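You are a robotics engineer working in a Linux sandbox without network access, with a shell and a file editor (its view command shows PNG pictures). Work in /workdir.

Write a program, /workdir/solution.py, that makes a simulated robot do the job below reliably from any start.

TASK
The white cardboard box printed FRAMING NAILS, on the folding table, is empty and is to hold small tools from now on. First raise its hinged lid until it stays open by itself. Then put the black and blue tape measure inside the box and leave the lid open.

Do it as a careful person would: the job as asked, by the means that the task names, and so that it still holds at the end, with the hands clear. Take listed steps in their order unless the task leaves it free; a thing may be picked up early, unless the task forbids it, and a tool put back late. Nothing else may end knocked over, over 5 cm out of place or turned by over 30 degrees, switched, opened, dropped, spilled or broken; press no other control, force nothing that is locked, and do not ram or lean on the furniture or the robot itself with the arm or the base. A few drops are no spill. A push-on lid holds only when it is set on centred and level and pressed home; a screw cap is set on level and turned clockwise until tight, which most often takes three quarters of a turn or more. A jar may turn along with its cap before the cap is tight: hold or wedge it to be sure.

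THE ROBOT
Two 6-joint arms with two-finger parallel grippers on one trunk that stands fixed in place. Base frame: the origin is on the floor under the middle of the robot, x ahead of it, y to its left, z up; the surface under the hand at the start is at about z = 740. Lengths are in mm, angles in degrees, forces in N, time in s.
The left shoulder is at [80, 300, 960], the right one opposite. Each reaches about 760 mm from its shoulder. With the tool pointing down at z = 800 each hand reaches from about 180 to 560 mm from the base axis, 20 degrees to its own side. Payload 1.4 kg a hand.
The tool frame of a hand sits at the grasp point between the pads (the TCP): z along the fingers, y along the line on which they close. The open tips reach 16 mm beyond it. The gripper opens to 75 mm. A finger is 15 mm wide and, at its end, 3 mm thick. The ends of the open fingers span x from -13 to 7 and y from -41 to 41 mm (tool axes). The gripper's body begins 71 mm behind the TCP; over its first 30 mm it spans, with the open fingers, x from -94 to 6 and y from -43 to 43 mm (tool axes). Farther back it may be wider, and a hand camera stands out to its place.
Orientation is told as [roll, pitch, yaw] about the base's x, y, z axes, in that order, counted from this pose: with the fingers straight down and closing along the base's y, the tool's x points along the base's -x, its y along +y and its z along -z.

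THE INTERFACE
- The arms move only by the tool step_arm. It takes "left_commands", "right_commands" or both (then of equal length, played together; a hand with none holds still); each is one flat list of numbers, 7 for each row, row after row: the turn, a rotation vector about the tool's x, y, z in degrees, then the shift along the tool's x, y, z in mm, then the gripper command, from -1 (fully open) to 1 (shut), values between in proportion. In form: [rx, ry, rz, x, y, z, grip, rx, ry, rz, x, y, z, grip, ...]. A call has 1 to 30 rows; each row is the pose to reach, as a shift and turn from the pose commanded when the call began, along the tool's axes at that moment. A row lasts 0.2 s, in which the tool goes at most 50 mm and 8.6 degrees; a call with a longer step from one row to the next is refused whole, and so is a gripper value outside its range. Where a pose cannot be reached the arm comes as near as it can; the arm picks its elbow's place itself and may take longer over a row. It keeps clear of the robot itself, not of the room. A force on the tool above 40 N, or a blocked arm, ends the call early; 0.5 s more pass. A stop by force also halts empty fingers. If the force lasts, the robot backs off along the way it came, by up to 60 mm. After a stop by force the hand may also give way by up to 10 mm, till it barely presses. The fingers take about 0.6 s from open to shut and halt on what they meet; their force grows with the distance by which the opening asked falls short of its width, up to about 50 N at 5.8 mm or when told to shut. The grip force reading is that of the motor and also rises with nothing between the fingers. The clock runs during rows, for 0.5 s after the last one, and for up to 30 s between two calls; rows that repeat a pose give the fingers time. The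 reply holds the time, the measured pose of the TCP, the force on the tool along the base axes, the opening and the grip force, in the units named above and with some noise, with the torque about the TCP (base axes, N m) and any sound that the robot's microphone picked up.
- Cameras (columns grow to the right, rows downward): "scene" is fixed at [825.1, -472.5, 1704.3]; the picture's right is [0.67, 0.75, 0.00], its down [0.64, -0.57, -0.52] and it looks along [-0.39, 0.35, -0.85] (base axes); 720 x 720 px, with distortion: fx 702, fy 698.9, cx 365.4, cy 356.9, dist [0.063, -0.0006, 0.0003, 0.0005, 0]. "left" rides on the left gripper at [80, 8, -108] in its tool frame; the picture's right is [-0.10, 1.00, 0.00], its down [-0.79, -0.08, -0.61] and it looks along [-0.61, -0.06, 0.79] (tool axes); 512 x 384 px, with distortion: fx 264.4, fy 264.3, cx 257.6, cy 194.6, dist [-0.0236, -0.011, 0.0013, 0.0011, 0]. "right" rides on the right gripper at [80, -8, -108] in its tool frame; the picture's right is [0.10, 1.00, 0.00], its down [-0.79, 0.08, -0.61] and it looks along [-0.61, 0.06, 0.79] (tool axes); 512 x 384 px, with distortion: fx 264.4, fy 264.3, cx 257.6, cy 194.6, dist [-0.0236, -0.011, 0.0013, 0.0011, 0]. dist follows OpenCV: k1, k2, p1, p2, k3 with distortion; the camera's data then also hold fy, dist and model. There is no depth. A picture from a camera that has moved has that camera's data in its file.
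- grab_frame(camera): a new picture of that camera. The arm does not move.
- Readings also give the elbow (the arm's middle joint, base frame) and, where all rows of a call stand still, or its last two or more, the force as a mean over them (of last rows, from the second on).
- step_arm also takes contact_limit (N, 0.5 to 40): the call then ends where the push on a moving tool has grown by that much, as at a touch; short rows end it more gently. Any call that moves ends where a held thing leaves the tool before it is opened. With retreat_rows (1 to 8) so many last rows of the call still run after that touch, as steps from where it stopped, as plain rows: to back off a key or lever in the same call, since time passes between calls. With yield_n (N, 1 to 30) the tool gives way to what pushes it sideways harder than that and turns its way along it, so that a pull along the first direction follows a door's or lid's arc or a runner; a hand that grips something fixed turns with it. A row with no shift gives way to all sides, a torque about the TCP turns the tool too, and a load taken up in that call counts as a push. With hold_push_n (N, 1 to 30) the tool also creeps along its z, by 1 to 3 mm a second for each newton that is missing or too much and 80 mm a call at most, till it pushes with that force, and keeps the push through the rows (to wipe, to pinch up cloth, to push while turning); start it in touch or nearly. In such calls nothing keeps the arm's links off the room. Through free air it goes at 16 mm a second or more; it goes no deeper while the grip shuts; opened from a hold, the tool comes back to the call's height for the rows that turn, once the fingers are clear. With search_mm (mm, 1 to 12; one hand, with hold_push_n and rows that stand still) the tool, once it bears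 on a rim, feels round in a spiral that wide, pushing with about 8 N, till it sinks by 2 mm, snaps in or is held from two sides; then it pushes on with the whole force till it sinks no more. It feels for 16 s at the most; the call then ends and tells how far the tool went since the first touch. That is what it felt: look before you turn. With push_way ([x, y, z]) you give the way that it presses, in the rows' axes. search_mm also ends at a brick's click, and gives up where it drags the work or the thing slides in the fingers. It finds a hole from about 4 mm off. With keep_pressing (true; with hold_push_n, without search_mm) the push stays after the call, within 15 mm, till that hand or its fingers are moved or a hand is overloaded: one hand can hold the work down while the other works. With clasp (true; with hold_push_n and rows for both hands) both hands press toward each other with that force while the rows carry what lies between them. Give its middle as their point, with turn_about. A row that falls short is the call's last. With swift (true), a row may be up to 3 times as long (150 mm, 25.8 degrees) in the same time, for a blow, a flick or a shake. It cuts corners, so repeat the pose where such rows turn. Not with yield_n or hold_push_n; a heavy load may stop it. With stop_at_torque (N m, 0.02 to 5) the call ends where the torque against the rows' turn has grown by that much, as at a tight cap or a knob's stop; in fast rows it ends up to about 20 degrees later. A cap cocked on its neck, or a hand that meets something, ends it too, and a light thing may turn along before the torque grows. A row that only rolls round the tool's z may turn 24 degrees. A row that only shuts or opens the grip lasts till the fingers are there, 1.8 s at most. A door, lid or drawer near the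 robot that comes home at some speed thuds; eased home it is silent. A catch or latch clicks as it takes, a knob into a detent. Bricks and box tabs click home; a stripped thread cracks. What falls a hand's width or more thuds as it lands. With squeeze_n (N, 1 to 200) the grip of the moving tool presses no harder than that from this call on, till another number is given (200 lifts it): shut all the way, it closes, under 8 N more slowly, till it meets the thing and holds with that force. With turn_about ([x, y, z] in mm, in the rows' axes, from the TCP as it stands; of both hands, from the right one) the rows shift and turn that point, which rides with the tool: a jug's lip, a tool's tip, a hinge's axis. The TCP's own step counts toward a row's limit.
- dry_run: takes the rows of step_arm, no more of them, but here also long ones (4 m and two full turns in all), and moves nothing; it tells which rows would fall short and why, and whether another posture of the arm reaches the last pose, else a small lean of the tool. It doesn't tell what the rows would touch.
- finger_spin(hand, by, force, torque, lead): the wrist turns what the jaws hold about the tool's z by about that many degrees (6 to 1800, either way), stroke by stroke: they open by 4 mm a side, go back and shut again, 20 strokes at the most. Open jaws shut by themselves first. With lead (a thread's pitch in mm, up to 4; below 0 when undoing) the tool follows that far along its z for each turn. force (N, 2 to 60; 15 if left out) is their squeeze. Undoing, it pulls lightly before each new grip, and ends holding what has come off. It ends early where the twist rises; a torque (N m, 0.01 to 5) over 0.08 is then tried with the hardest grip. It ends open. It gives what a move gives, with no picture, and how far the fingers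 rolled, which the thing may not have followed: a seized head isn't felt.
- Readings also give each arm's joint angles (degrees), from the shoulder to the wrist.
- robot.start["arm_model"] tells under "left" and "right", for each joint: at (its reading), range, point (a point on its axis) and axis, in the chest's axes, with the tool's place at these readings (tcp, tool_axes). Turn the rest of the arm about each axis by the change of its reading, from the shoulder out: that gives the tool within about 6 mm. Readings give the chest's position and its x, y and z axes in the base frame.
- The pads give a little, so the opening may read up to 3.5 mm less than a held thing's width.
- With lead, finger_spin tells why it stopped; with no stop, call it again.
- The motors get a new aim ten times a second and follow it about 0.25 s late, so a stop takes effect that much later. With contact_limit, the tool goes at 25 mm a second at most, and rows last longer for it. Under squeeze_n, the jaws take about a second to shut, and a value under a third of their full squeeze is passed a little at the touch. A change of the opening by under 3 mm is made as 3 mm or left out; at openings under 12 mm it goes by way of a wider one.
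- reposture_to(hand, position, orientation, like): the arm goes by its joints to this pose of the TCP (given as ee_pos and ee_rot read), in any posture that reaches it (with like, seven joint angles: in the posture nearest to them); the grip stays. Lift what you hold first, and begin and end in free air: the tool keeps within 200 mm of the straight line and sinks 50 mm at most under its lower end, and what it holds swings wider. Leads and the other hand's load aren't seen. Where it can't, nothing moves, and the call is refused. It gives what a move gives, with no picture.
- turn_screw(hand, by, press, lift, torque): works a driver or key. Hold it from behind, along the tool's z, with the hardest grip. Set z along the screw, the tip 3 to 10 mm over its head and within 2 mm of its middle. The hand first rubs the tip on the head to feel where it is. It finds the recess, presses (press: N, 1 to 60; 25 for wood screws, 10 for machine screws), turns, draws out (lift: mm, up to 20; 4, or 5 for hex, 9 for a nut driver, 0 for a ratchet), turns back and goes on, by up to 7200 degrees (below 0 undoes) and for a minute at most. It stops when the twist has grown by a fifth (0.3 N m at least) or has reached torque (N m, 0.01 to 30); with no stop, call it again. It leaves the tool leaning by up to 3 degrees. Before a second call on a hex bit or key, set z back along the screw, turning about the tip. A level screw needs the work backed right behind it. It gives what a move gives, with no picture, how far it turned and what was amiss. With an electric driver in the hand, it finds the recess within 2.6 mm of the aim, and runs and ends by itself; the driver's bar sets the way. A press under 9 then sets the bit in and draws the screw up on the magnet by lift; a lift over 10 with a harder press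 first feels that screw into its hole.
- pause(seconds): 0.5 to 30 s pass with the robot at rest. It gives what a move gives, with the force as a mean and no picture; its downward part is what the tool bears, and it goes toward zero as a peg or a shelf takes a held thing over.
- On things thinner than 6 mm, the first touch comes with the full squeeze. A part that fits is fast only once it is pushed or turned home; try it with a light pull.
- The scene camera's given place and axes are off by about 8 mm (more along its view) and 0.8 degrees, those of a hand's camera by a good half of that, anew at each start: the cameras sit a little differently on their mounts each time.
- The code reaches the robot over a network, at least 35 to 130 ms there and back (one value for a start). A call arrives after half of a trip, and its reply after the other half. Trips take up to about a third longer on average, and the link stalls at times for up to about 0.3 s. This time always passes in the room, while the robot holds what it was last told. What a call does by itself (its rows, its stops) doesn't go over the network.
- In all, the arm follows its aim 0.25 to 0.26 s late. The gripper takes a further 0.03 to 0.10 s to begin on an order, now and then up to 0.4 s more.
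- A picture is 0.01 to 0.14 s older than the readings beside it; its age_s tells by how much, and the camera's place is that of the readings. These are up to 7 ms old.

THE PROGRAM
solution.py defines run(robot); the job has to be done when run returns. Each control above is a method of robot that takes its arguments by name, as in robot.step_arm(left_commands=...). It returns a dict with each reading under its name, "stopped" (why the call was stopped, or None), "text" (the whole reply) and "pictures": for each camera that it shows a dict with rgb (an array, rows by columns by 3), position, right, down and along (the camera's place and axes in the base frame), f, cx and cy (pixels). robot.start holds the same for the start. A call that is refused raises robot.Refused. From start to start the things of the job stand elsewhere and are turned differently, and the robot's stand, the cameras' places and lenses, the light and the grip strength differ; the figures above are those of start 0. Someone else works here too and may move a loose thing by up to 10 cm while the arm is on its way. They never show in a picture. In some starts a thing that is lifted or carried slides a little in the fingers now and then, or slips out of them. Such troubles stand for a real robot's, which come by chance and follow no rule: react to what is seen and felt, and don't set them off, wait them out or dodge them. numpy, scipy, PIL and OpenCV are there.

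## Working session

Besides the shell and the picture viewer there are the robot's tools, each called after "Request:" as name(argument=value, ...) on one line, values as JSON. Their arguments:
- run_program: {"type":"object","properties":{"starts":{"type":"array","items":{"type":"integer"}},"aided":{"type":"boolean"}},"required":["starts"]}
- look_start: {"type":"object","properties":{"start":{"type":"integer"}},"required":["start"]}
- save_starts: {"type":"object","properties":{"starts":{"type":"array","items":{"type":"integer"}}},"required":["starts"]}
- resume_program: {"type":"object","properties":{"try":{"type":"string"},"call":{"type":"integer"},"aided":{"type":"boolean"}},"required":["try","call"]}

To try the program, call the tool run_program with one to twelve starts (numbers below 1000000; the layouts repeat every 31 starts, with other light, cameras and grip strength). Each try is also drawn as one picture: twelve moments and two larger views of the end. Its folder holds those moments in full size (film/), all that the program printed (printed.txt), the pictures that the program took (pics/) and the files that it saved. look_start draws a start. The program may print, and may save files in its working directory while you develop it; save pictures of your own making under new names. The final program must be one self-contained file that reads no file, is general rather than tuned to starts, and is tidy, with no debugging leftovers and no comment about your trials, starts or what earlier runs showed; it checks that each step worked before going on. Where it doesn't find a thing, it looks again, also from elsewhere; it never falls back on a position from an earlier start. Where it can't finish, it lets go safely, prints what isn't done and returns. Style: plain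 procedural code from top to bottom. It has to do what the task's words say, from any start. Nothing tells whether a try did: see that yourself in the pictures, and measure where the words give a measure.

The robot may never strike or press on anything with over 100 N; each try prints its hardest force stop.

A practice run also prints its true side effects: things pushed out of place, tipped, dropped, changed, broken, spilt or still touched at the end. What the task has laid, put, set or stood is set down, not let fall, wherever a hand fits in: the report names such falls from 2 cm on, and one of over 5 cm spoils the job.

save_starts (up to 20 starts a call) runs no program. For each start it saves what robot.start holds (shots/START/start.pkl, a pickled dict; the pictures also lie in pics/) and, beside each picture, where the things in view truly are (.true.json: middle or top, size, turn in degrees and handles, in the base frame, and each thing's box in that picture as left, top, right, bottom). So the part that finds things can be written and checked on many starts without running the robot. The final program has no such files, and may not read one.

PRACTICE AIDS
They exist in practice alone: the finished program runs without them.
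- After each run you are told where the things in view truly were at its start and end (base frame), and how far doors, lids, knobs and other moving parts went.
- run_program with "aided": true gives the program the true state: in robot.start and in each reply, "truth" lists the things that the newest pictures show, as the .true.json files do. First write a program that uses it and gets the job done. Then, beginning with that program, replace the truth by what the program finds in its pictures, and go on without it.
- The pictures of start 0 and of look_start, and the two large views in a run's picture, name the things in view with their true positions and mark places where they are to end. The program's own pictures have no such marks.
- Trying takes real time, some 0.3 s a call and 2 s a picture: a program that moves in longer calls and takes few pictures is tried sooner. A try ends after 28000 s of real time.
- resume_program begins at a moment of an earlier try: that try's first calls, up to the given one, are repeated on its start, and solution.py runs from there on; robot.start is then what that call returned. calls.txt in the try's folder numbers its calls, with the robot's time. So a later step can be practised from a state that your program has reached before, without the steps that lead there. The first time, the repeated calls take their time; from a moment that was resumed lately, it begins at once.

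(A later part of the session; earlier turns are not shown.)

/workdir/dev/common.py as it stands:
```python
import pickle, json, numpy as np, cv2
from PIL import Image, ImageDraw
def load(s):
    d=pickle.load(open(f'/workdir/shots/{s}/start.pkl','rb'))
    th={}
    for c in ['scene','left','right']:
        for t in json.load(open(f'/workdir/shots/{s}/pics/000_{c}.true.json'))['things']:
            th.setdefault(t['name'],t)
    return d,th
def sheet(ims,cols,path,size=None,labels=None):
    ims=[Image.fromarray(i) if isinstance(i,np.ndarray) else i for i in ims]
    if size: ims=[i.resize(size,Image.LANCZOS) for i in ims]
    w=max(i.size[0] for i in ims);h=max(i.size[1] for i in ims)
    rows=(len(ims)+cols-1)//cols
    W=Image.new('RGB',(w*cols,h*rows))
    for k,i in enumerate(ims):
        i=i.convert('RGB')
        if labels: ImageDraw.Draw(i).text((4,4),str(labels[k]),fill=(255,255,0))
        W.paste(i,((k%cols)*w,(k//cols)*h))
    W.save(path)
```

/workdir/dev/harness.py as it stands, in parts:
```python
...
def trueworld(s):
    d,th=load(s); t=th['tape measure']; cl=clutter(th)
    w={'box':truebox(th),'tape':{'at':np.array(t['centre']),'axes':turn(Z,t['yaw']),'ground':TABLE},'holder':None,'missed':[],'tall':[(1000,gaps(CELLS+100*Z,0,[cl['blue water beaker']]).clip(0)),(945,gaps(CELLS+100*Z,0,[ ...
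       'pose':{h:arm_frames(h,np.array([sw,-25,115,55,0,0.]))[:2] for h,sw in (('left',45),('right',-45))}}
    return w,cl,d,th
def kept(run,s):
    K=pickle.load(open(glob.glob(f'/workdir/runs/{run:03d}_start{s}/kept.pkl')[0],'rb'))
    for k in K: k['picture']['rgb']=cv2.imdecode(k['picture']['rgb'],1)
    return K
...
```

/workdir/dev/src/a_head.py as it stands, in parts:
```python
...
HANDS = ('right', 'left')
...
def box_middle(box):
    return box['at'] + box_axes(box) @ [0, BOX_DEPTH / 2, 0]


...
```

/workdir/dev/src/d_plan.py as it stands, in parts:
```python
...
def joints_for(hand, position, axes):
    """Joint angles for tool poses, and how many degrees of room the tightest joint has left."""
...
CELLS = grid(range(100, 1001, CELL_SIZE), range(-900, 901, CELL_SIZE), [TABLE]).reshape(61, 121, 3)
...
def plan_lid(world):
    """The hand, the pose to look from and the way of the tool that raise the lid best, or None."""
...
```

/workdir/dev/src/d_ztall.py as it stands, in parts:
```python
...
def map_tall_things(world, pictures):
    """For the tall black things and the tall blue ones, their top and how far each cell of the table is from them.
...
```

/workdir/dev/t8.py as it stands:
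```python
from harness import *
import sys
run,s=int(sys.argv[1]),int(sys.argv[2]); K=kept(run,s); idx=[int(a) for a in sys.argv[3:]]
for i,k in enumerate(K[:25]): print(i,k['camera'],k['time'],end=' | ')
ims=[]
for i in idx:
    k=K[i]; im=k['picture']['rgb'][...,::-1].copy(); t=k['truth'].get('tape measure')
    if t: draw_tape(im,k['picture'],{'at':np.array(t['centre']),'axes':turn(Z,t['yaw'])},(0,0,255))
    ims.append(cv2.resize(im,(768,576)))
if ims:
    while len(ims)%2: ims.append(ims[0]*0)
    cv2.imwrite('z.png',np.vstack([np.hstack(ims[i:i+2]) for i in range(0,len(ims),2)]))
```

Request:
run_program(starts=[93,94,95,96,97,99,100,101,102,104,105,107], aided=true)

```text
start 93: the program ran to its end; ended at 102 s after 53 calls; force stops 0; side effects: none; picture: runs/017_start93/film.png
truly, at the start (base frame, mm): framing nail box lid middle [573.0, -246.0, 826.0], turned to -0.0 degrees (shut 0.0, open 125.0); tape measure middle [433.0, 71.0, 773.0], turned -180.0 degrees; battery charger middle [375.0, 470.0, 779.0], turned 98.0 degrees; framing nail box middle [572.0, -245.0, 782.0], turned 24.0 degrees; hammer middle [565.0, 120.0, 756.0], turned 94.0 degrees; battery pack middle [539.0, 503.0, 766.0], turned 110.0 degrees; blue water beaker middle [675.0, 140.0, 870.0], turned 90.0 degrees; ear defenders middle [690.0, 450.0, 781.0], turned 170.0 degrees; black tool case middle [615.0, -655.0, 832.0], turned 87.0 degrees
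truly, at the end (base frame, mm): framing nail box lid middle [522.0, -127.0, 897.0], turned to 116.6 degrees (shut 0.0, open 125.0); tape measure middle [557.0, -243.0, 776.0], turned -180.0 degrees; framing nail box inside top [569.0, -235.0, 743.0], turned 24.0 degrees; battery charger middle [375.0, 470.0, 779.0], turned 98.0 degrees; battery pack middle [539.0, 503.0, 766.0], turned 110.0 degrees; black tool case lid middle [618.0, -655.0, 933.0], turned to -0.0 degrees (shut 0.0, open 115.0)
truly, parts that move: framing nail box lid turns from 0 (shut) to 125 (open) degrees: -0 at the start, -0 to 116.6 on the way, 116.6 at the end; black tool case lid turns from 0 (shut) to 115 (open) degrees: -0 at the start, -0 to -0 on the way, -0 at the end; short lag screw tub lid turns from 0 (shut) to 115 (open) degrees: -0 at the start, -0 to -0 on the way, -0 at the end; long lag screw tub lid turns from 0 (shut) to 115 (open) degrees: -0 at the start, -0 to -0 on the way, -0 at the end
The lid is open and the tape measure is in the box.

start 94: the program ran to its end; ended at 122 s after 67 calls; force stops 0; side effects: none; picture: runs/017_start94/film.png
truly, at the start (base frame, mm): framing nail box lid middle [624.0, -176.0, 826.0], turned to -0.0 degrees (shut 0.0, open 125.0); tape measure middle [378.0, 191.0, 773.0], turned -2.0 degrees; hammer middle [565.0, 170.0, 756.0], turned 94.0 degrees; battery charger middle [375.0, 520.0, 779.0], turned 98.0 degrees; framing nail box middle [625.0, -175.0, 782.0], turned -65.0 degrees; blue water beaker middle [675.0, 190.0, 870.0], turned 90.0 degrees; battery pack middle [539.0, 553.0, 766.0], turned 110.0 degrees; black tool case lid middle [618.0, -605.0, 933.0], turned to -0.0 degrees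 (shut 0.0, open 115.0); black tool case middle [615.0, -605.0, 832.0], turned 87.0 degrees; ear defenders middle [690.0, 500.0, 781.0], turned 170.0 degrees
truly, at the end (base frame, mm): framing nail box lid middle [736.0, -123.0, 896.0], turned to 118.3 degrees (shut 0.0, open 125.0); tape measure middle [632.0, -156.0, 776.0], turned 15.0 degrees; framing nail box inside top [628.0, -175.0, 743.0], turned -64.0 degrees; battery charger middle [375.0, 520.0, 779.0], turned 98.0 degrees; battery pack middle [539.0, 553.0, 766.0], turned 110.0 degrees; black tool case lid middle [618.0, -605.0, 933.0], turned to -0.0 degrees (shut 0.0, open 115.0)
truly, parts that move: framing nail box lid turns from 0 (shut) to 125 (open) degrees: -0 at the start, -0 to 118.3 on the way, 118.3 at the end; black tool case lid turns from 0 (shut) to 115 (open) degrees: -0 at the start, -0 to -0 on the way, -0 at the end; short lag screw tub lid turns from 0 (shut) to 115 (open) degrees: -0 at the start, -0 to -0 on the way, -0 at the end; long lag screw tub lid turns from 0 (shut) to 115 (open) degrees: -0 at the start, -0 to -0 on the way, -0 at the end
The lid is open and the tape measure is in the box.

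start 95: the program ran to its end; ended at 120 s after 60 calls; force stops 0; side effects: none; picture: runs/017_start95/film.png
truly, at the start (base frame, mm): framing nail box lid middle [463.0, -206.0, 826.0], turned to -0.0 degrees (shut 0.0, open 125.0); tape measure middle [447.0, 116.0, 773.0], turned -150.0 degrees; framing nail box middle [465.0, -206.0, 782.0], turned -81.0 degrees; hammer middle [565.0, 170.0, 756.0], turned 94.0 degrees; battery charger middle [375.0, 520.0, 779.0], turned 98.0 degrees; blue water beaker middle [675.0, 190.0, 870.0], turned 90.0 degrees; battery pack middle [539.0, 553.0, 766.0], turned 110.0 degrees; black tool case lid middle [618.0, -605.0, 933.0], turned to -0.0 degrees (shut 0.0, open 115.0); black tool case middle [615.0, -605.0, 832.0], turned 87.0 degrees; ear defenders middle [690.0, 500.0, 781.0], turned 170.0 degrees
truly, at the end (base frame, mm): framing nail box lid middle [584.0, -188.0, 896.0], turned to 118.2 degrees (shut 0.0, open 125.0); tape measure middle [488.0, -221.0, 776.0], turned 177.0 degrees; battery charger middle [375.0, 520.0, 779.0], turned 98.0 degrees; black tool case lid middle [618.0, -605.0, 933.0], turned to -0.0 degrees (shut 0.0, open 115.0); battery pack middle [539.0, 553.0, 766.0], turned 110.0 degrees
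truly, parts that move: framing nail box lid turns from 0 (shut) to 125 (open) degrees: -0 at the start, -0 to 118.2 on the way, 118.2 at the end; black tool case lid turns from 0 (shut) to 115 (open) degrees: -0 at the start, -0 to -0 on the way, -0 at the end; short lag screw tub lid turns from 0 (shut) to 115 (open) degrees: -0 at the start, -0 to -0 on the way, -0 at the end; long lag screw tub lid turns from 0 (shut) to 115 (open) degrees: -0 at the start, -0 to -0 on the way, -0 at the end
The lid is open and the tape measure is in the box.

start 96: the program ran to its end; ended at 100 s after 52 calls; force stops 0; side effects: none; picture: runs/017_start96/film.png
truly, at the start (base frame, mm): framing nail box lid middle [457.0, -205.0, 826.0], turned to -0.0 degrees (shut 0.0, open 125.0); tape measure middle [241.0, 88.0, 773.0], turned 74.0 degrees; framing nail box middle [457.0, -203.0, 782.0], turned 8.0 degrees; hammer middle [515.0, 170.0, 756.0], turned 94.0 degrees; battery charger middle [325.0, 520.0, 779.0], turned 98.0 degrees; blue water beaker middle [625.0, 190.0, 870.0], turned 90.0 degrees; battery pack middle [489.0, 553.0, 766.0], turned 110.0 degrees; black tool case lid middle [568.0, -605.0, 933.0], turned to -0.0 degrees (shut 0.0, open 115.0); black tool case middle [565.0, -605.0, 832.0], turned 87.0 degrees; ear defenders middle [640.0, 500.0, 781.0], turned 170.0 degrees; two-inch lag screw middle [790.0, -92.0, 831.0], turned 2.0 degrees
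truly, at the end (base frame, mm): framing nail box lid middle [441.0, -79.0, 894.0], turned to 120.9 degrees (shut 0.0, open 125.0); tape measure middle [455.0, -197.0, 776.0], turned -1.0 degrees; framing nail box inside top [458.0, -201.0, 743.0], turned 8.0 degrees; battery charger middle [325.0, 520.0, 779.0], turned 98.0 degrees; black tool case lid middle [568.0, -605.0, 933.0], turned to -0.0 degrees (shut 0.0, open 115.0); battery pack middle [489.0, 553.0, 766.0], turned 110.0 degrees; black tool case middle [565.0, -605.0, 832.0], turned 87.0 degrees
truly, parts that move: framing nail box lid turns from 0 (shut) to 125 (open) degrees: -0 at the start, -0 to 120.9 on the way, 120.9 at the end; black tool case lid turns from 0 (shut) to 115 (open) degrees: -0 at the start, -0 to -0 on the way, -0 at the end; short lag screw tub lid turns from 0 (shut) to 115 (open) degrees: -0 at the start, -0 to -0 on the way, -0 at the end; long lag screw tub lid turns from 0 (shut) to 115 (open) degrees: -0 at the start, -0 to -0 on the way, -0 at the end
The lid is open and the tape measure is in the box.

start 97: the program ran to its end; ended at 112 s after 55 calls; force stops 0; side effects: none; picture: runs/017_start97/film.png
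truly, at the start (base frame, mm): framing nail box lid middle [605.0, -224.0, 826.0], turned to -0.0 degrees (shut 0.0, open 125.0); tape measure middle [397.0, 203.0, 773.0], turned -154.0 degrees; hammer middle [565.0, 170.0, 756.0], turned 94.0 degrees; battery charger middle [375.0, 520.0, 779.0], turned 98.0 degrees; framing nail box middle [606.0, -223.0, 782.0], turned -56.0 degrees; blue water beaker middle [675.0, 190.0, 870.0], turned 90.0 degrees; battery pack middle [539.0, 553.0, 766.0], turned 110.0 degrees; black tool case lid middle [618.0, -605.0, 933.0], turned to -0.0 degrees (shut 0.0, open 115.0); black tool case middle [615.0, -605.0, 832.0], turned 87.0 degrees; ear defenders middle [690.0, 500.0, 781.0], turned 170.0 degrees
truly, at the end (base frame, mm): framing nail box lid middle [710.0, -155.0, 897.0], turned to 116.6 degrees (shut 0.0, open 125.0); tape measure middle [617.0, -203.0, 776.0], turned -151.0 degrees; battery charger middle [375.0, 520.0, 779.0], turned 98.0 degrees; black tool case lid middle [618.0, -605.0, 933.0], turned to -0.0 degrees (shut 0.0, open 115.0); battery pack middle [539.0, 553.0, 766.0], turned 110.0 degrees
truly, parts that move: framing nail box lid turns from 0 (shut) to 125 (open) degrees: -0 at the start, -0 to 116.6 on the way, 116.6 at the end; black tool case lid turns from 0 (shut) to 115 (open) degrees: -0 at the start, -0 to -0 on the way, -0 at the end; short lag screw tub lid turns from 0 (shut) to 115 (open) degrees: -0 at the start, -0 to -0 on the way, -0 at the end; long lag screw tub lid turns from 0 (shut) to 115 (open) degrees: -0 at the start, -0 to -0 on the way, -0 at the end
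The lid is open and the tape measure is in the box.

start 99: the program ran to its end; ended at 177 s after 76 calls; force stops 0; side effects: none; picture: runs/017_start99/film.png
truly, at the start (base frame, mm): framing nail box lid middle [540.0, -157.0, 826.0], turned to -0.0 degrees (shut 0.0, open 125.0); tape measure middle [390.0, 203.0, 773.0], turned 49.0 degrees; hammer middle [565.0, 170.0, 756.0], turned 94.0 degrees; framing nail box middle [539.0, -156.0, 782.0], turned 49.0 degrees; battery charger middle [375.0, 520.0, 779.0], turned 98.0 degrees; blue water beaker middle [675.0, 190.0, 870.0], turned 90.0 degrees; battery pack middle [539.0, 553.0, 766.0], turned 110.0 degrees; black tool case lid middle [618.0, -605.0, 933.0], turned to -0.0 degrees (shut 0.0, open 115.0); black tool case middle [615.0, -605.0, 832.0], turned 87.0 degrees; ear defenders middle [690.0, 500.0, 781.0], turned 170.0 degrees
truly, at the end (base frame, mm): framing nail box lid middle [445.0, -74.0, 897.0], turned to 117.7 degrees (shut 0.0, open 125.0); tape measure middle [525.0, -161.0, 776.0], turned 41.0 degrees; framing nail box inside top [535.0, -151.0, 743.0], turned 49.0 degrees; battery charger middle [375.0, 520.0, 779.0], turned 98.0 degrees; black tool case lid middle [618.0, -605.0, 933.0], turned to -0.0 degrees (shut 0.0, open 115.0); battery pack middle [539.0, 553.0, 766.0], turned 110.0 degrees
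truly, parts that move: framing nail box lid turns from 0 (shut) to 125 (open) degrees: -0 at the start, -0 to 117.7 on the way, 117.7 at the end; black tool case lid turns from 0 (shut) to 115 (open) degrees: -0 at the start, -0 to -0 on the way, -0 at the end; short lag screw tub lid turns from 0 (shut) to 115 (open) degrees: -0 at the start, -0 to -0 on the way, -0 at the end; long lag screw tub lid turns from 0 (shut) to 115 (open) degrees: -0 at the start, -0 to -0 on the way, -0 at the end
The lid is open and the tape measure is in the box.

start 100: the program ran to its end; ended at 122 s after 57 calls; force stops 0; side effects: none; picture: runs/017_start100/film.png
truly, at the start (base frame, mm): framing nail box lid middle [470.0, -195.0, 826.0], turned to -0.0 degrees (shut 0.0, open 125.0); tape measure middle [406.0, 123.0, 773.0], turned -95.0 degrees; framing nail box middle [470.0, -197.0, 782.0], turned -176.0 degrees; hammer middle [515.0, 120.0, 756.0], turned 94.0 degrees; battery charger middle [325.0, 470.0, 779.0], turned 98.0 degrees; battery pack middle [489.0, 503.0, 766.0], turned 110.0 degrees; blue water beaker middle [625.0, 140.0, 870.0], turned 90.0 degrees; ear defenders middle [640.0, 450.0, 781.0], turned 170.0 degrees; black tool case lid middle [568.0, -655.0, 933.0], turned to -0.0 degrees (shut 0.0, open 115.0); black tool case middle [565.0, -655.0, 832.0], turned 87.0 degrees; two-inch lag screw middle [790.0, -142.0, 831.0], turned 2.0 degrees; three-inch lag screw middle [776.0, -101.0, 750.0], turned 96.0 degrees; two-inch lag screw middle [793.0, -85.0, 831.0], turned 4.0 degrees
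truly, at the end (base frame, mm): framing nail box lid middle [479.0, -318.0, 897.0], turned to 117.5 degrees (shut 0.0, open 125.0); tape measure middle [467.0, -209.0, 776.0], turned 106.0 degrees; framing nail box inside top [470.0, -200.0, 743.0], turned -176.0 degrees; battery charger middle [325.0, 470.0, 779.0], turned 98.0 degrees; battery pack middle [489.0, 503.0, 766.0], turned 110.0 degrees; black tool case lid middle [568.0, -655.0, 933.0], turned to -0.0 degrees (shut 0.0, open 115.0); black tool case middle [565.0, -655.0, 832.0], turned 87.0 degrees; framing nail box middle [470.0, -200.0, 782.0], turned -176.0 degrees
truly, parts that move: framing nail box lid turns from 0 (shut) to 125 (open) degrees: -0 at the start, -0 to 117.5 on the way, 117.5 at the end; black tool case lid turns from 0 (shut) to 115 (open) degrees: -0 at the start, -0 to -0 on the way, -0 at the end; short lag screw tub lid turns from 0 (shut) to 115 (open) degrees: -0 at the start, -0 to -0 on the way, -0 at the end; long lag screw tub lid turns from 0 (shut) to 115 (open) degrees: -0 at the start, -0 to -0 on the way, -0 at the end
The lid is open and the tape measure is in the box.

start 101: the program ran to its end; ended at 105 s after 56 calls; force stops 0; side effects: none; picture: runs/017_start101/film.png
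truly, at the start (base frame, mm): framing nail box lid middle [585.0, -220.0, 826.0], turned to -0.0 degrees (shut 0.0, open 125.0); tape measure middle [344.0, 1.0, 773.0], turned 66.0 degrees; hammer middle [565.0, 170.0, 756.0], turned 94.0 degrees; framing nail box middle [585.0, -222.0, 782.0], turned 180.0 degrees; battery charger middle [375.0, 520.0, 779.0], turned 98.0 degrees; blue water beaker middle [675.0, 190.0, 870.0], turned 90.0 degrees; battery pack middle [539.0, 553.0, 766.0], turned 110.0 degrees; black tool case lid middle [618.0, -605.0, 933.0], turned to -0.0 degrees (shut 0.0, open 115.0); black tool case middle [615.0, -605.0, 832.0], turned 87.0 degrees; ear defenders middle [690.0, 500.0, 781.0], turned 170.0 degrees
truly, at the end (base frame, mm): framing nail box lid middle [586.0, -345.0, 898.0], turned to 116.2 degrees (shut 0.0, open 125.0); tape measure middle [531.0, -227.0, 776.0], turned 18.0 degrees; framing nail box inside top [585.0, -228.0, 743.0], turned -180.0 degrees; battery charger middle [375.0, 520.0, 779.0], turned 98.0 degrees; black tool case lid middle [618.0, -605.0, 933.0], turned to -0.0 degrees (shut 0.0, open 115.0); battery pack middle [539.0, 553.0, 766.0], turned 110.0 degrees; black tool case middle [615.0, -605.0, 832.0], turned 87.0 degrees
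truly, parts that move: framing nail box lid turns from 0 (shut) to 125 (open) degrees: -0 at the start, -0 to 116.2 on the way, 116.2 at the end; black tool case lid turns from 0 (shut) to 115 (open) degrees: -0 at the start, -0 to -0 on the way, -0 at the end; long lag screw tub lid turns from 0 (shut) to 115 (open) degrees: -0 at the start, -0 to -0 on the way, -0 at the end
The lid is open and the tape measure is in the box.

start 102: the program ran to its end; ended at 115 s after 53 calls; force stops 0; side effects: none; picture: runs/017_start102/film.png
truly, at the start (base frame, mm): framing nail box lid middle [543.0, -331.0, 826.0], turned to -0.0 degrees (shut 0.0, open 125.0); tape measure middle [367.0, -102.0, 773.0], turned -143.0 degrees; battery charger middle [375.0, 470.0, 779.0], turned 98.0 degrees; hammer middle [565.0, 120.0, 756.0], turned 94.0 degrees; battery pack middle [539.0, 503.0, 766.0], turned 110.0 degrees; blue water beaker middle [675.0, 140.0, 870.0], turned 90.0 degrees; ear defenders middle [690.0, 450.0, 781.0], turned 170.0 degrees; black tool case middle [615.0, -655.0, 832.0], turned 87.0 degrees; black tool case lid middle [618.0, -655.0, 933.0], turned to -0.0 degrees (shut 0.0, open 115.0)
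truly, at the end (base frame, mm): framing nail box lid middle [486.0, -441.0, 896.0], turned to 119.1 degrees (shut 0.0, open 125.0); tape measure middle [517.0, -311.0, 776.0], turned 151.0 degrees; framing nail box inside top [543.0, -335.0, 743.0], turned 152.0 degrees; battery charger middle [375.0, 470.0, 779.0], turned 98.0 degrees; battery pack middle [539.0, 503.0, 766.0], turned 110.0 degrees; framing nail box middle [543.0, -335.0, 782.0], turned 152.0 degrees; black tool case lid middle [618.0, -655.0, 933.0], turned to -0.0 degrees (shut 0.0, open 115.0)
truly, parts that move: framing nail box lid turns from 0 (shut) to 125 (open) degrees: -0 at the start, -0 to 119.1 on the way, 119.1 at the end; black tool case lid turns from 0 (shut) to 115 (open) degrees: -0 at the start, -0 to -0 on the way, -0 at the end; short lag screw tub lid turns from 0 (shut) to 115 (open) degrees: -0 at the start, -0 to -0 on the way, -0 at the end; long lag screw tub lid turns from 0 (shut) to 115 (open) degrees: -0 at the start, -0 to -0 on the way, -0 at the end
The lid is open and the tape measure is in the box.

start 104: the program ran to its end; ended at 119 s after 54 calls; force stops 0; side effects: none; picture: runs/017_start104/film.png
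truly, at the start (base frame, mm): framing nail box lid middle [535.0, -199.0, 826.0], turned to -0.0 degrees (shut 0.0, open 125.0); tape measure middle [431.0, 134.0, 773.0], turned 43.0 degrees; framing nail box middle [534.0, -200.0, 782.0], turned 142.0 degrees; hammer middle [565.0, 170.0, 756.0], turned 94.0 degrees; battery charger middle [375.0, 520.0, 779.0], turned 98.0 degrees; blue water beaker middle [675.0, 190.0, 870.0], turned 90.0 degrees; battery pack middle [539.0, 553.0, 766.0], turned 110.0 degrees; black tool case lid middle [618.0, -605.0, 933.0], turned to -0.0 degrees (shut 0.0, open 115.0); black tool case middle [615.0, -605.0, 832.0], turned 87.0 degrees; ear defenders middle [690.0, 500.0, 781.0], turned 170.0 degrees
truly, at the end (base frame, mm): framing nail box lid middle [456.0, -304.0, 898.0], turned to 115.8 degrees (shut 0.0, open 125.0); tape measure middle [514.0, -212.0, 776.0], turned -27.0 degrees; battery charger middle [375.0, 520.0, 779.0], turned 98.0 degrees; battery pack middle [539.0, 553.0, 766.0], turned 110.0 degrees; black tool case lid middle [618.0, -605.0, 933.0], turned to -0.0 degrees (shut 0.0, open 115.0)
truly, parts that move: framing nail box lid turns from 0 (shut) to 125 (open) degrees: -0 at the start, -0 to 115.8 on the way, 115.8 at the end; black tool case lid turns from 0 (shut) to 115 (open) degrees: -0 at the start, -0 to -0 on the way, -0 at the end; short lag screw tub lid turns from 0 (shut) to 115 (open) degrees: -0 at the start, -0 to -0 on the way, -0 at the end; long lag screw tub lid turns from 0 (shut) to 115 (open) degrees: -0 at the start, -0 to -0 on the way, -0 at the end
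The lid is open and the tape measure is in the box.

start 105: the program ran to its end; ended at 101 s after 51 calls; force stops 0; side effects: none; picture: runs/017_start105/film.png
truly, at the start (base frame, mm): framing nail box lid middle [463.0, -254.0, 826.0], turned to -0.0 degrees (shut 0.0, open 125.0); tape measure middle [342.0, 9.0, 773.0], turned 134.0 degrees; framing nail box middle [462.0, -252.0, 782.0], turned 18.0 degrees; hammer middle [565.0, 170.0, 756.0], turned 94.0 degrees; battery charger middle [375.0, 520.0, 779.0], turned 98.0 degrees; blue water beaker middle [675.0, 190.0, 870.0], turned 90.0 degrees; battery pack middle [539.0, 553.0, 766.0], turned 110.0 degrees; black tool case lid middle [618.0, -605.0, 933.0], turned to -0.0 degrees (shut 0.0, open 115.0); black tool case middle [615.0, -605.0, 832.0], turned 87.0 degrees; ear defenders middle [690.0, 500.0, 781.0], turned 170.0 degrees
truly, at the end (base frame, mm): framing nail box lid middle [425.0, -136.0, 896.0], turned to 118.1 degrees (shut 0.0, open 125.0); tape measure middle [469.0, -252.0, 776.0], turned -161.0 degrees; battery charger middle [375.0, 520.0, 779.0], turned 98.0 degrees; battery pack middle [539.0, 553.0, 766.0], turned 110.0 degrees; black tool case lid middle [618.0, -605.0, 933.0], turned to -0.0 degrees (shut 0.0, open 115.0); framing nail box middle [464.0, -249.0, 782.0], turned 19.0 degrees
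truly, parts that move: framing nail box lid turns from 0 (shut) to 125 (open) degrees: -0 at the start, -0 to 118.1 on the way, 118.1 at the end; black tool case lid turns from 0 (shut) to 115 (open) degrees: -0 at the start, -0 to -0 on the way, -0 at the end; short lag screw tub lid turns from 0 (shut) to 115 (open) degrees: -0 at the start, -0 to -0 on the way, -0 at the end; long lag screw tub lid turns from 0 (shut) to 115 (open) degrees: -0 at the start, -0 to -0 on the way, -0 at the end
The lid is open and the tape measure is in the box.

start 107: the program ran to its end; ended at 215 s after 97 calls; force stops 0; side effects: none; picture: runs/017_start107/film.png
truly, at the start (base frame, mm): framing nail box lid middle [538.0, -190.0, 826.0], turned to -0.0 degrees (shut 0.0, open 125.0); tape measure middle [303.0, 141.0, 773.0], turned 129.0 degrees; framing nail box middle [539.0, -189.0, 782.0], turned -28.0 degrees; hammer middle [565.0, 170.0, 756.0], turned 94.0 degrees; battery charger middle [375.0, 520.0, 779.0], turned 98.0 degrees; blue water beaker middle [675.0, 190.0, 870.0], turned 90.0 degrees; battery pack middle [539.0, 553.0, 766.0], turned 110.0 degrees; black tool case lid middle [618.0, -605.0, 933.0], turned to -0.0 degrees (shut 0.0, open 115.0); black tool case middle [615.0, -605.0, 832.0], turned 87.0 degrees; ear defenders middle [690.0, 500.0, 781.0], turned 170.0 degrees
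truly, at the end (base frame, mm): framing nail box lid middle [597.0, -80.0, 895.0], turned to 119.7 degrees (shut 0.0, open 125.0); tape measure middle [537.0, -197.0, 759.0], turned 58.0 degrees; framing nail box inside top [540.0, -188.0, 743.0], turned -28.0 degrees; battery charger middle [375.0, 520.0, 779.0], turned 98.0 degrees; black tool case lid middle [618.0, -605.0, 933.0], turned to -0.0 degrees (shut 0.0, open 115.0); battery pack middle [539.0, 553.0, 766.0], turned 110.0 degrees
truly, parts that move: framing nail box lid turns from 0 (shut) to 125 (open) degrees: -0 at the start, -0 to 119.7 on the way, 119.7 at the end; black tool case lid turns from 0 (shut) to 115 (open) degrees: -0 at the start, -0 to -0 on the way, -0 at the end; short lag screw tub lid turns from 0 (shut) to 115 (open) degrees: -0 at the start, -0 to -0 on the way, -0 at the end; long lag screw tub lid turns from 0 (shut) to 115 (open) degrees: -0 at the start, -0 to -0 on the way, -0 at the end
The lid is open and the tape measure is in the box.
```

```bash
cd /workdir/runs; grep "REFUSED\|NO WAY\|MISSED\|STOP\|LOST" 017_*/log.txt | cut -c1-200; for s in 107 99; do echo == $s; grep -v " down " 017_start$s/log.txt | cut -c1-150; done; grep -h "gripped" 017_*/log.txt | cut -c1-120
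```

```text
017_start107/log.txt:102.2 right STOP stopped in row 5 (right hand): the held thing left the tool; the commanded pose is now the measured one | tape [328.0, 186.0, 756.0] 134.0 90
017_start107/log.txt:104.7 right LOST
017_start94/log.txt: 90.8 right STOP stopped in row 3 (right hand): the force on the tool changed by as much as was asked; the commanded pose now lies on the row's line, as far along as the tool got |
== 107
  0.0 box err [-17.  -0.] -1 lid 0 [84] | lid -0 shift [0. 0. 0.] 0 | tape [303.0, 141.0, 773.0] 129.0 1
  0.0 tape err [-19.  11.   1.] -4 w30 score 0.87
  0.0 FAKE box [60. 70.  0.]
  0.0 right lid plan 1.6 [ 0.4 14.3 36.3 38.2  0.8]
  0.0 box err [-17.   0.] -1 lid 0 [84]
  0.0 tape err [-19.  10.   1.] -2 w30 score 0.85
  0.0 right lid plan 1.6 [ 0.4 42.7 46.4 44.   0.9]
  0.0 right lettering 69 off [19.  3. -4.] skew 2.4
  0.0 stay err [-17.   0.] -1 lid 0 [84]
  0.0 stay err [2. 3.] -1 lid 0 [84]
  0.0 box err [5. 2.] -0 lid 121 [84. 30.] | lid 120 shift [ 0. -1.  0.] 0
  0.0 tape err [-0. 15.  1.] -4 w30 score 0.84
  0.0 FAKE tape [-23.  71.   0.]
  0.0 right take 3.5 heading 114 tilt 30 lean 0 inside True
  0.0 tape None
  0.0 box err [5. 2.] -0 lid 121 [86. 30.]
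  0.0 tape err [-0. 14.  1.] -2 w30 score 0.85
  0.0 right take 3.5 heading 126 tilt 22 lean 0 inside True
  0.0 tape err [2. 3. 6.] 2 w30 score 1.12
  0.0 tape err [ 7. -3. 13.] 2 w30 score 1.27
 97.4 right gripped 31.5 err [ 0.4 -0.7 -1.5] | tape [304.0, 142.0, 774.0] 129.0 1
100.0 right put 0.4 inside True open 31.5 | tape [299.0, 135.0, 803.0] 129.0 3
102.2 right STOP stopped in row 5 (right hand): the held thing left the tool; the commanded pose is now the measured one | tape [328.0, 186.0, 756.0] 
104.7 right LOST
104.7 box err [5. 2.] -0 lid 121 [85. 30.]
104.7 tape err [ 2. 15. -1.] -0 w68 score 1.60
104.7 left take 5.7 heading -47 tilt 8 lean 0 inside False
104.7 tape err [-2.  0. -1.] 0 w68 score 1.69
104.7 tape err [-3.  1.  2.] 2 w68 score 1.63
104.7 tape err [-3.  2.  2.] 3 w68 score 1.54
133.5 left gripped 67.3 err [-0.6  1.7  0.1]
136.2 left put 5.6 inside False open 67.3 | tape [324.0, 188.0, 796.0] 134.0 90
136.2 stay err [5. 2.] -0 lid 121 [82. 32.] | tape [312.0, 144.0, 850.0] 118.0 90
149.6 left let go | tape [320.0, 135.0, 756.0] 118.0 90
149.6 tape err [-4.  5.  3.] 2 w68 score 1.67
149.6 box err [5. 2.] -0 lid 121 [84. 30.]
149.6 tape err [ 1. 15. -1.] 0 w68 score 1.46
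149.6 right take 2.1 heading 118 tilt 22 lean 0 inside True
149.6 tape err [0. 3. 6.] 0 w68 score 1.73
149.6 tape err [-2.  4.  7.] 8 w68 score 1.64
149.6 tape err [1. 5. 7.] 0 w68 score 1.54
179.7 right gripped 66.9 err [-0.3 -1.6 -0.2] | tape [319.0, 135.0, 756.0] 117.0 90
182.3 right put 1.6 inside True open 66.9 | tape [316.0, 130.0, 784.0] 117.0 92
182.3 stay err [5. 0.] -0 lid 122 [34. 22.] | tape [534.0, -195.0, 869.0] 58.0 91
201.0 right let go | tape [537.0, -197.0, 759.0] 58.0 90
201.0 tape err [ 1.  1. -1.] 4 w68 score 1.67
201.0 box err [5. 2.] -0 lid 121 [84. 30.]
201.0 end None
== 99
  0.0 box err [  0. -16.] 0 lid 0 [84] | lid -0 shift [0. 0. 0.] 0 | tape [390.0, 203.0, 773.0] 49.0 1
  0.0 tape err [  2. -14.   1.] 1 w30 score 1.01
  0.0 FAKE box [ 63. -17.   0.]
  0.0 box err [  0. -16.] 0 lid 0 [84]
  0.0 tape err [  2. -14.   1.] 2 w30 score 1.02
  0.0 right lid plan 75.8 [ 1.   4.7 17.   2.2  1.2]
  0.0 right lettering 80 off [ 0. 18.  2.] skew 4.2
  0.0 stay err [  0. -16.] 0 lid 0 [84]
  0.0 stay err [0. 2.] -0 lid 0 [84]
  0.0 box err [2. 3.] 0 lid 118 [102.  31.] | lid 118 shift [-1. -6.  0.] 0
  0.0 tape err [1. 4. 1.] 1 w30 score 0.93
  0.0 FAKE tape [ 94. -25.   0.]
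  0.0 right take 8.8 heading 38 tilt 45 lean 0 inside True
  0.0 tape err [ 18.  41. -22.] -14 w30 score 0.57
 62.7 left take 7.7 heading 35 tilt 0 lean 0 inside False
 62.7 tape err [-1. -6. 12.] 2 w30 score 1.03
 83.9 right take 3.7 heading 52 tilt 38 lean 0 inside True
 83.9 tape None
 83.9 box err [2. 2.] 0 lid 118 [103.  30.]
 83.9 tape None
 83.9 tape err [ -4. -13.  16.] 3 w30 score 1.13
 83.9 right take 6.3 heading 52 tilt 30 lean 0 inside True
 83.9 tape err [-5. -3. 14.] -0 w30 score 1.22
 83.9 tape err [-5. -1. 10.] 8 w30 score 1.34
142.0 right gripped 31.7 err [0.5 2.2 0.8] | tape [385.0, 207.0, 774.0] 50.0 0
143.9 right put 1.7 inside True open 31.7 | tape [377.0, 195.0, 795.0] 50.0 4
143.9 stay err [3. 3.] 1 lid 119 [67. 25.] | tape [522.0, -161.0, 878.0] 41.0 2
165.8 right let go | tape [525.0, -161.0, 776.0] 41.0 1
165.8 tape err [ 3. -3. -2.] -1 w30 score 0.91
165.8 box err [3. 3.] 0 lid 118 [101.  31.]
165.8 end None
 87.0 right gripped 31.8 err [1.6 1.5 1.3] | tape [407.0, 123.0, 774.0] -95.0 0
 71.9 right gripped 31.8 err [-0.6 -0.1 -1.3] | tape [345.0, 1.0, 773.0] 66.0 0
 86.4 right gripped 31.8 err [-1.7 -1.5 -1.9] | tape [366.0, -100.0, 773.0] -143.0 1
 88.3 right gripped 31.8 err [-0.4  0.3 -0.7] | tape [431.0, 137.0, 774.0] 40.0 2
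 66.3 right gripped 32.0 err [-0.2 -0.7 -2.1] | tape [342.0, 9.0, 774.0] 134.0 1
 97.4 right gripped 31.5 err [ 0.4 -0.7 -1.5] | tape [304.0, 142.0, 774.0] 129.0 1
133.5 left gripped 67.3 err [-0.6  1.7  0.1]
179.7 right gripped 66.9 err [-0.3 -1.6 -0.2] | tape [319.0, 135.0, 756.0] 117.0 90
 72.3 right gripped 31.9 err [1.  1.3 2.7] | tape [433.0, 75.0, 774.0] 177.0 1
 80.3 right gripped 32.1 err [ 0.8 -1.7  0.2] | tape [379.0, 192.0, 776.0] -5.0 10
 90.4 right gripped 31.9 err [3.2 1.  2.2] | tape [450.0, 113.0, 774.0] -150.0 0
 69.0 right gripped 31.9 err [-1.6 -2.   2.4] | tape [240.0, 88.0, 774.0] 62.0 1
 78.7 right gripped 31.6 err [2.1 1.6 0.1] | tape [397.0, 203.0, 774.0] -154.0 0
142.0 right gripped 31.7 err [0.5 2.2 0.8] | tape [385.0, 207.0, 774.0] 50.0 0
```

```bash
cd /workdir/dev; grep -h "lid plan" ../runs/01[2-7]_*/log.txt | awk '{print $5}' | sort -n | tail -8 | tr '\n' ' '; grep "lid plan [0-9][0-9]" ../runs/01[2-7]_*/log.txt; python - <<'E'
import pickle
k=pickle.load(open('../runs/017_start99/kept.pkl','rb'))
print([(i,e['camera']) for i,e in enumerate(k)])
E
python t8.py 17 99 10 11 12 13
```

```text
3.5 4.0 4.0 4.3 4.7 66.6 75.8 159.0 ../runs/017_start93/log.txt:  0.0 right lid plan 66.6 [ 0.7  8.4 19.   3.7  1. ]
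../runs/017_start96/log.txt:  0.0 right lid plan 159.0 [  0.3   3.2   8.5 -12.7   1.5]
../runs/017_start99/log.txt:  0.0 right lid plan 75.8 [ 1.   4.7 17.   2.2  1.2]
[(0, 'right'), (1, 'right'), (2, 'left'), (3, 'left'), (4, 'scene'), (5, 'scene'), (6, 'right'), (7, 'scene'), (8, 'scene'), (9, 'scene'), (10, 'right'), (11, 'left'), (12, 'right'), (13, 'scene'), (14, 'left'), (15, 'right'), (16, 'right'), (17, 'scene'), (18, 'right'), (19, 'scene')]
0 right 0 | 1 right 0 | 2 left 0 | 3 left 0 | 4 scene 0 | 5 scene 0 | 6 right 0 | 7 scene 0 | 8 scene 0 | 9 scene 0 | 10 right 0 | 11 left 62.7 | 12 right 83.9 | 13 scene 83.9 | 14 left 83.9 | 15 right 83.9 | 16 right 83.9 | 17 scene 143.9 | 18 right 165.8 | 19 scene 165.8 | 
```

View /workdir/dev/z.png

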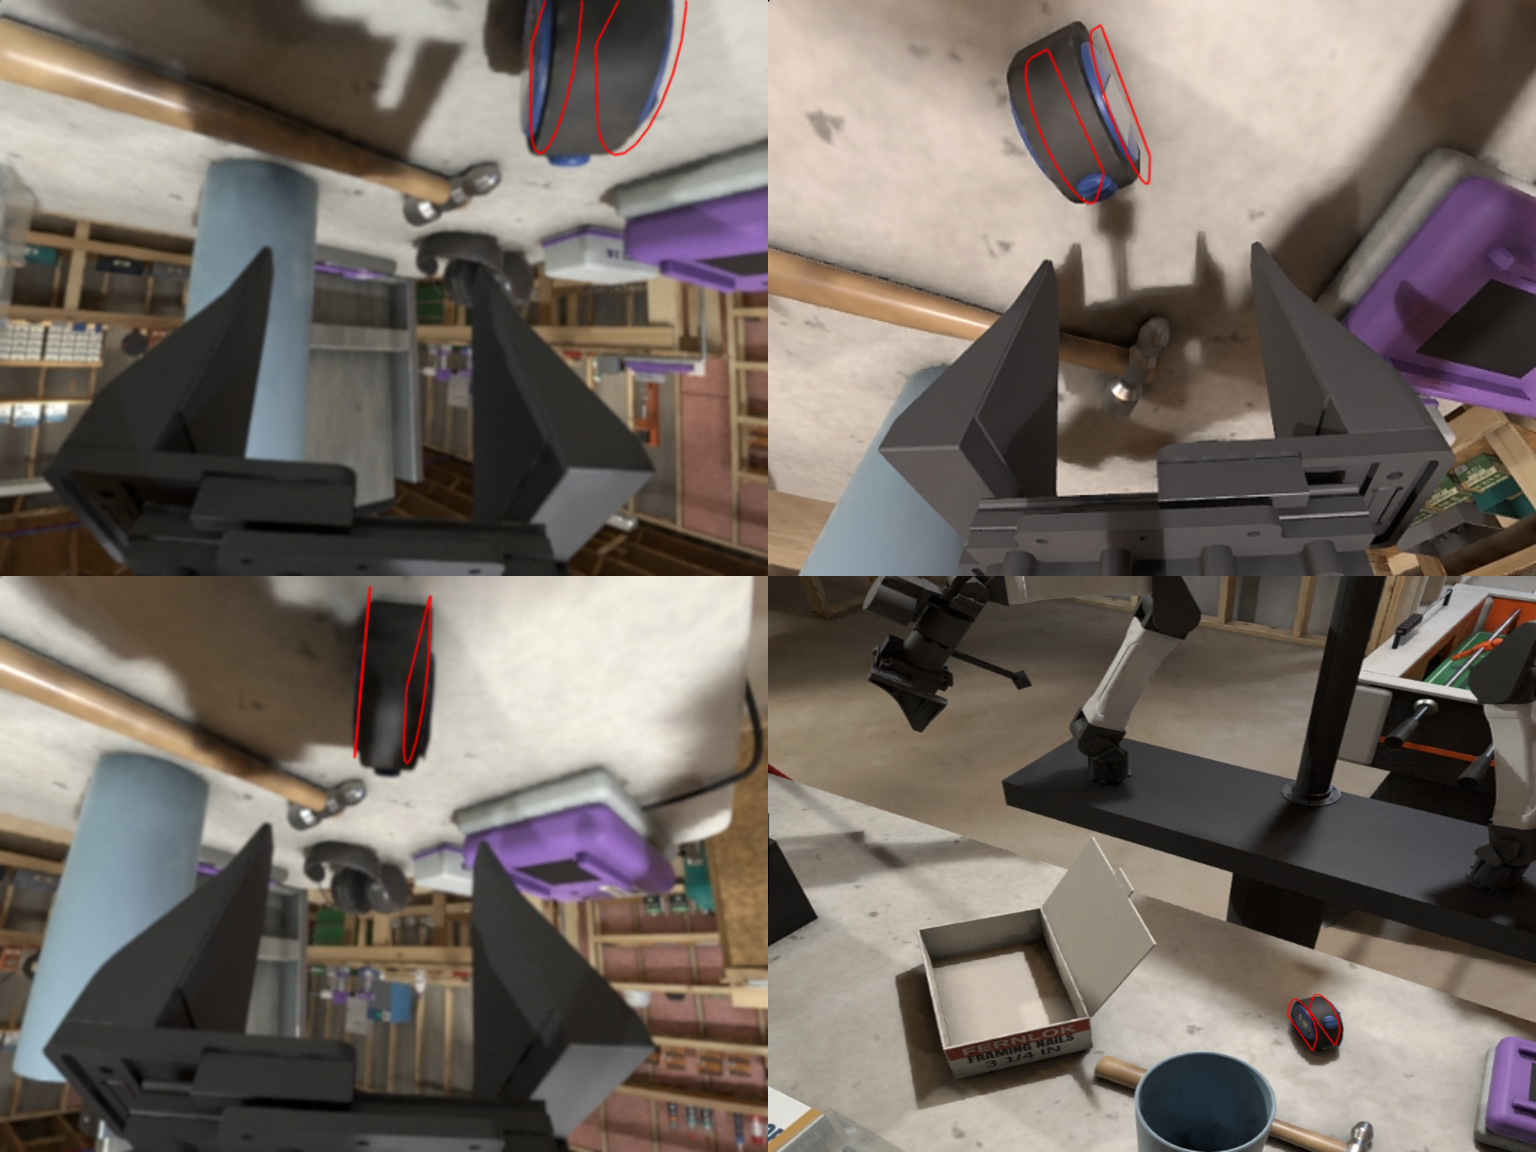

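```bash
cd /workdir/dev; head -8 ../runs/017_start93/log.txt | cut -c1-120; head -8 ../runs/017_start96/log.txt | cut -c1-120; cat > t18.py <<'E'
from harness import *
import sys
exec(open('dbg.py').read())
run,s=int(sys.argv[1]),int(sys.argv[2]); K=kept(run,s)
w,cl,d,th=trueworld(s%31); w['parked']=dict(w['pose'])
k=K[int(sys.argv[3])]; w['box']=k['box']; w['tape']=k['tape']; w['pose']=dict(K[5]['picture']['poses'])
print({h:joints_for(h,*w['pose'][h])[0].round() for h in HANDS})
p=plan_lid(w); print('true clutter',p['cost'],p['dbg'])
w['tall']=map_tall_things(w,[k['picture'] for k in K[:5]])
p=plan_lid(w); print('mapped',p['cost'],p['dbg'])
t=w['dbg'][3]
for r in range(0,61,2): print(''.join(' .#'[0 if v==0 else 1 if v<1 else 2] for v in t[r,::-1]),CELLS[r,0,0])
print(box_middle(w['box']))
E
python t18.py 17 99 6
```

```text
  0.0 box err [5. 3.] 0 lid 0 [84] | lid -0 shift [0. 0. 0.] 0 | tape [433.0, 71.0, 773.0] -180.0 1
  0.0 tape err [4. 3. 1.] 1 w30 score 1.25
  0.0 FAKE box [-52.  43.   0.]
  0.0 right lid plan 2.7 [ 0.7 38.  19.  45.   1. ]
  0.0 box err [5. 3.] 0 lid 0 [84]
  0.0 tape err [4. 3. 1.] 1 w30 score 1.23
  0.0 right lid plan 66.6 [ 0.7  8.4 19.   3.7  1. ]
  0.0 right lettering 71 off [-6. -3.  4.] skew 3.8
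  0.0 box err [-11.  -3.] -1 lid 0 [84] | lid -0 shift [0. 0. 0.] 0 | tape [241.0, 88.0, 773.0] 74.0 1
  0.0 tape err [-6.  2.  1.] -0 w30 score 1.03
  0.0 FAKE box [ 53. -77.   0.]
  0.0 right lid plan 159.0 [  0.3   3.2   8.5 -12.7   1.5]
  0.0 box err [-11.  -3.] -1 lid 0 [84]
  0.0 tape err [-6.  2.  1.] -0 w30 score 1.07
  0.0 right lid plan 3.2 [ 0.9 37.5 24.9 29.2  1.2]
  0.0 right lettering 84 off [15.  8. -6.] skew 4.0
{'right': array([-45., -25., 115.,  55.,  -0.,   0.]), 'left': array([ 61., -25., 114.,  55.,  -0.,   0.])}
true clutter 4.201275850579981 (np.float64(0.334731960927303), np.float64(7.60222658007325), np.float64(17.115472029931922), np.float64(29.16518467371418), np.float64(1.2255638285605353))
mapped 75.82717318974625 (np.float64(0.9765658070870529), np.float64(4.702785393107803), np.float64(16.97479285029872), np.float64(2.2323226928710938), np.float64(1.1542239914638694))
                                                                                                                          100.0
                                                                                                                          130.0
                                                                                                                          160.0
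                                                                                                                          190.0
                                                                                                                          220.0
                                                                                                                          250.0
                                                                                                                          280.0
                         ...##                                                                                            310.0
                         ..#######                                                                                        340.0
                           #######                                                                                        370.0
                                                                                                                          400.0
                                                                                                                          430.0
                                                                                                                          460.0
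                                                                                                   ......                 490.0
                                                                                               ............               520.0
                                                                                           ....................           550.0
                                              ####                                         .......................        580.0
                                              #####                                        .........................      610.0
                                             ######                                        ...........................    640.0
                                             ######                                        ............................   670.0
                                             ###                                            ............................. 700.0
                                                                                            ............................. 730.0
                                                                                               .......................... 760.0
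                              ###                                              ###            ...   ..................... 790.0
                              ###                                            #####            ....     .................. 820.0
                                                                             #####            ......      ............... 850.0
                                                                             #####             ......        ............ 880.0
                                                                            ######              .......         ......... 910.0
                                                                             #####             #..........         ...... 940.0
                                                                              ####             .#...........         .... 970.0
           ###                                                                 ###             .##..#........             1000.0
[ 539.26926113 -172.6047704   825.        ]
```

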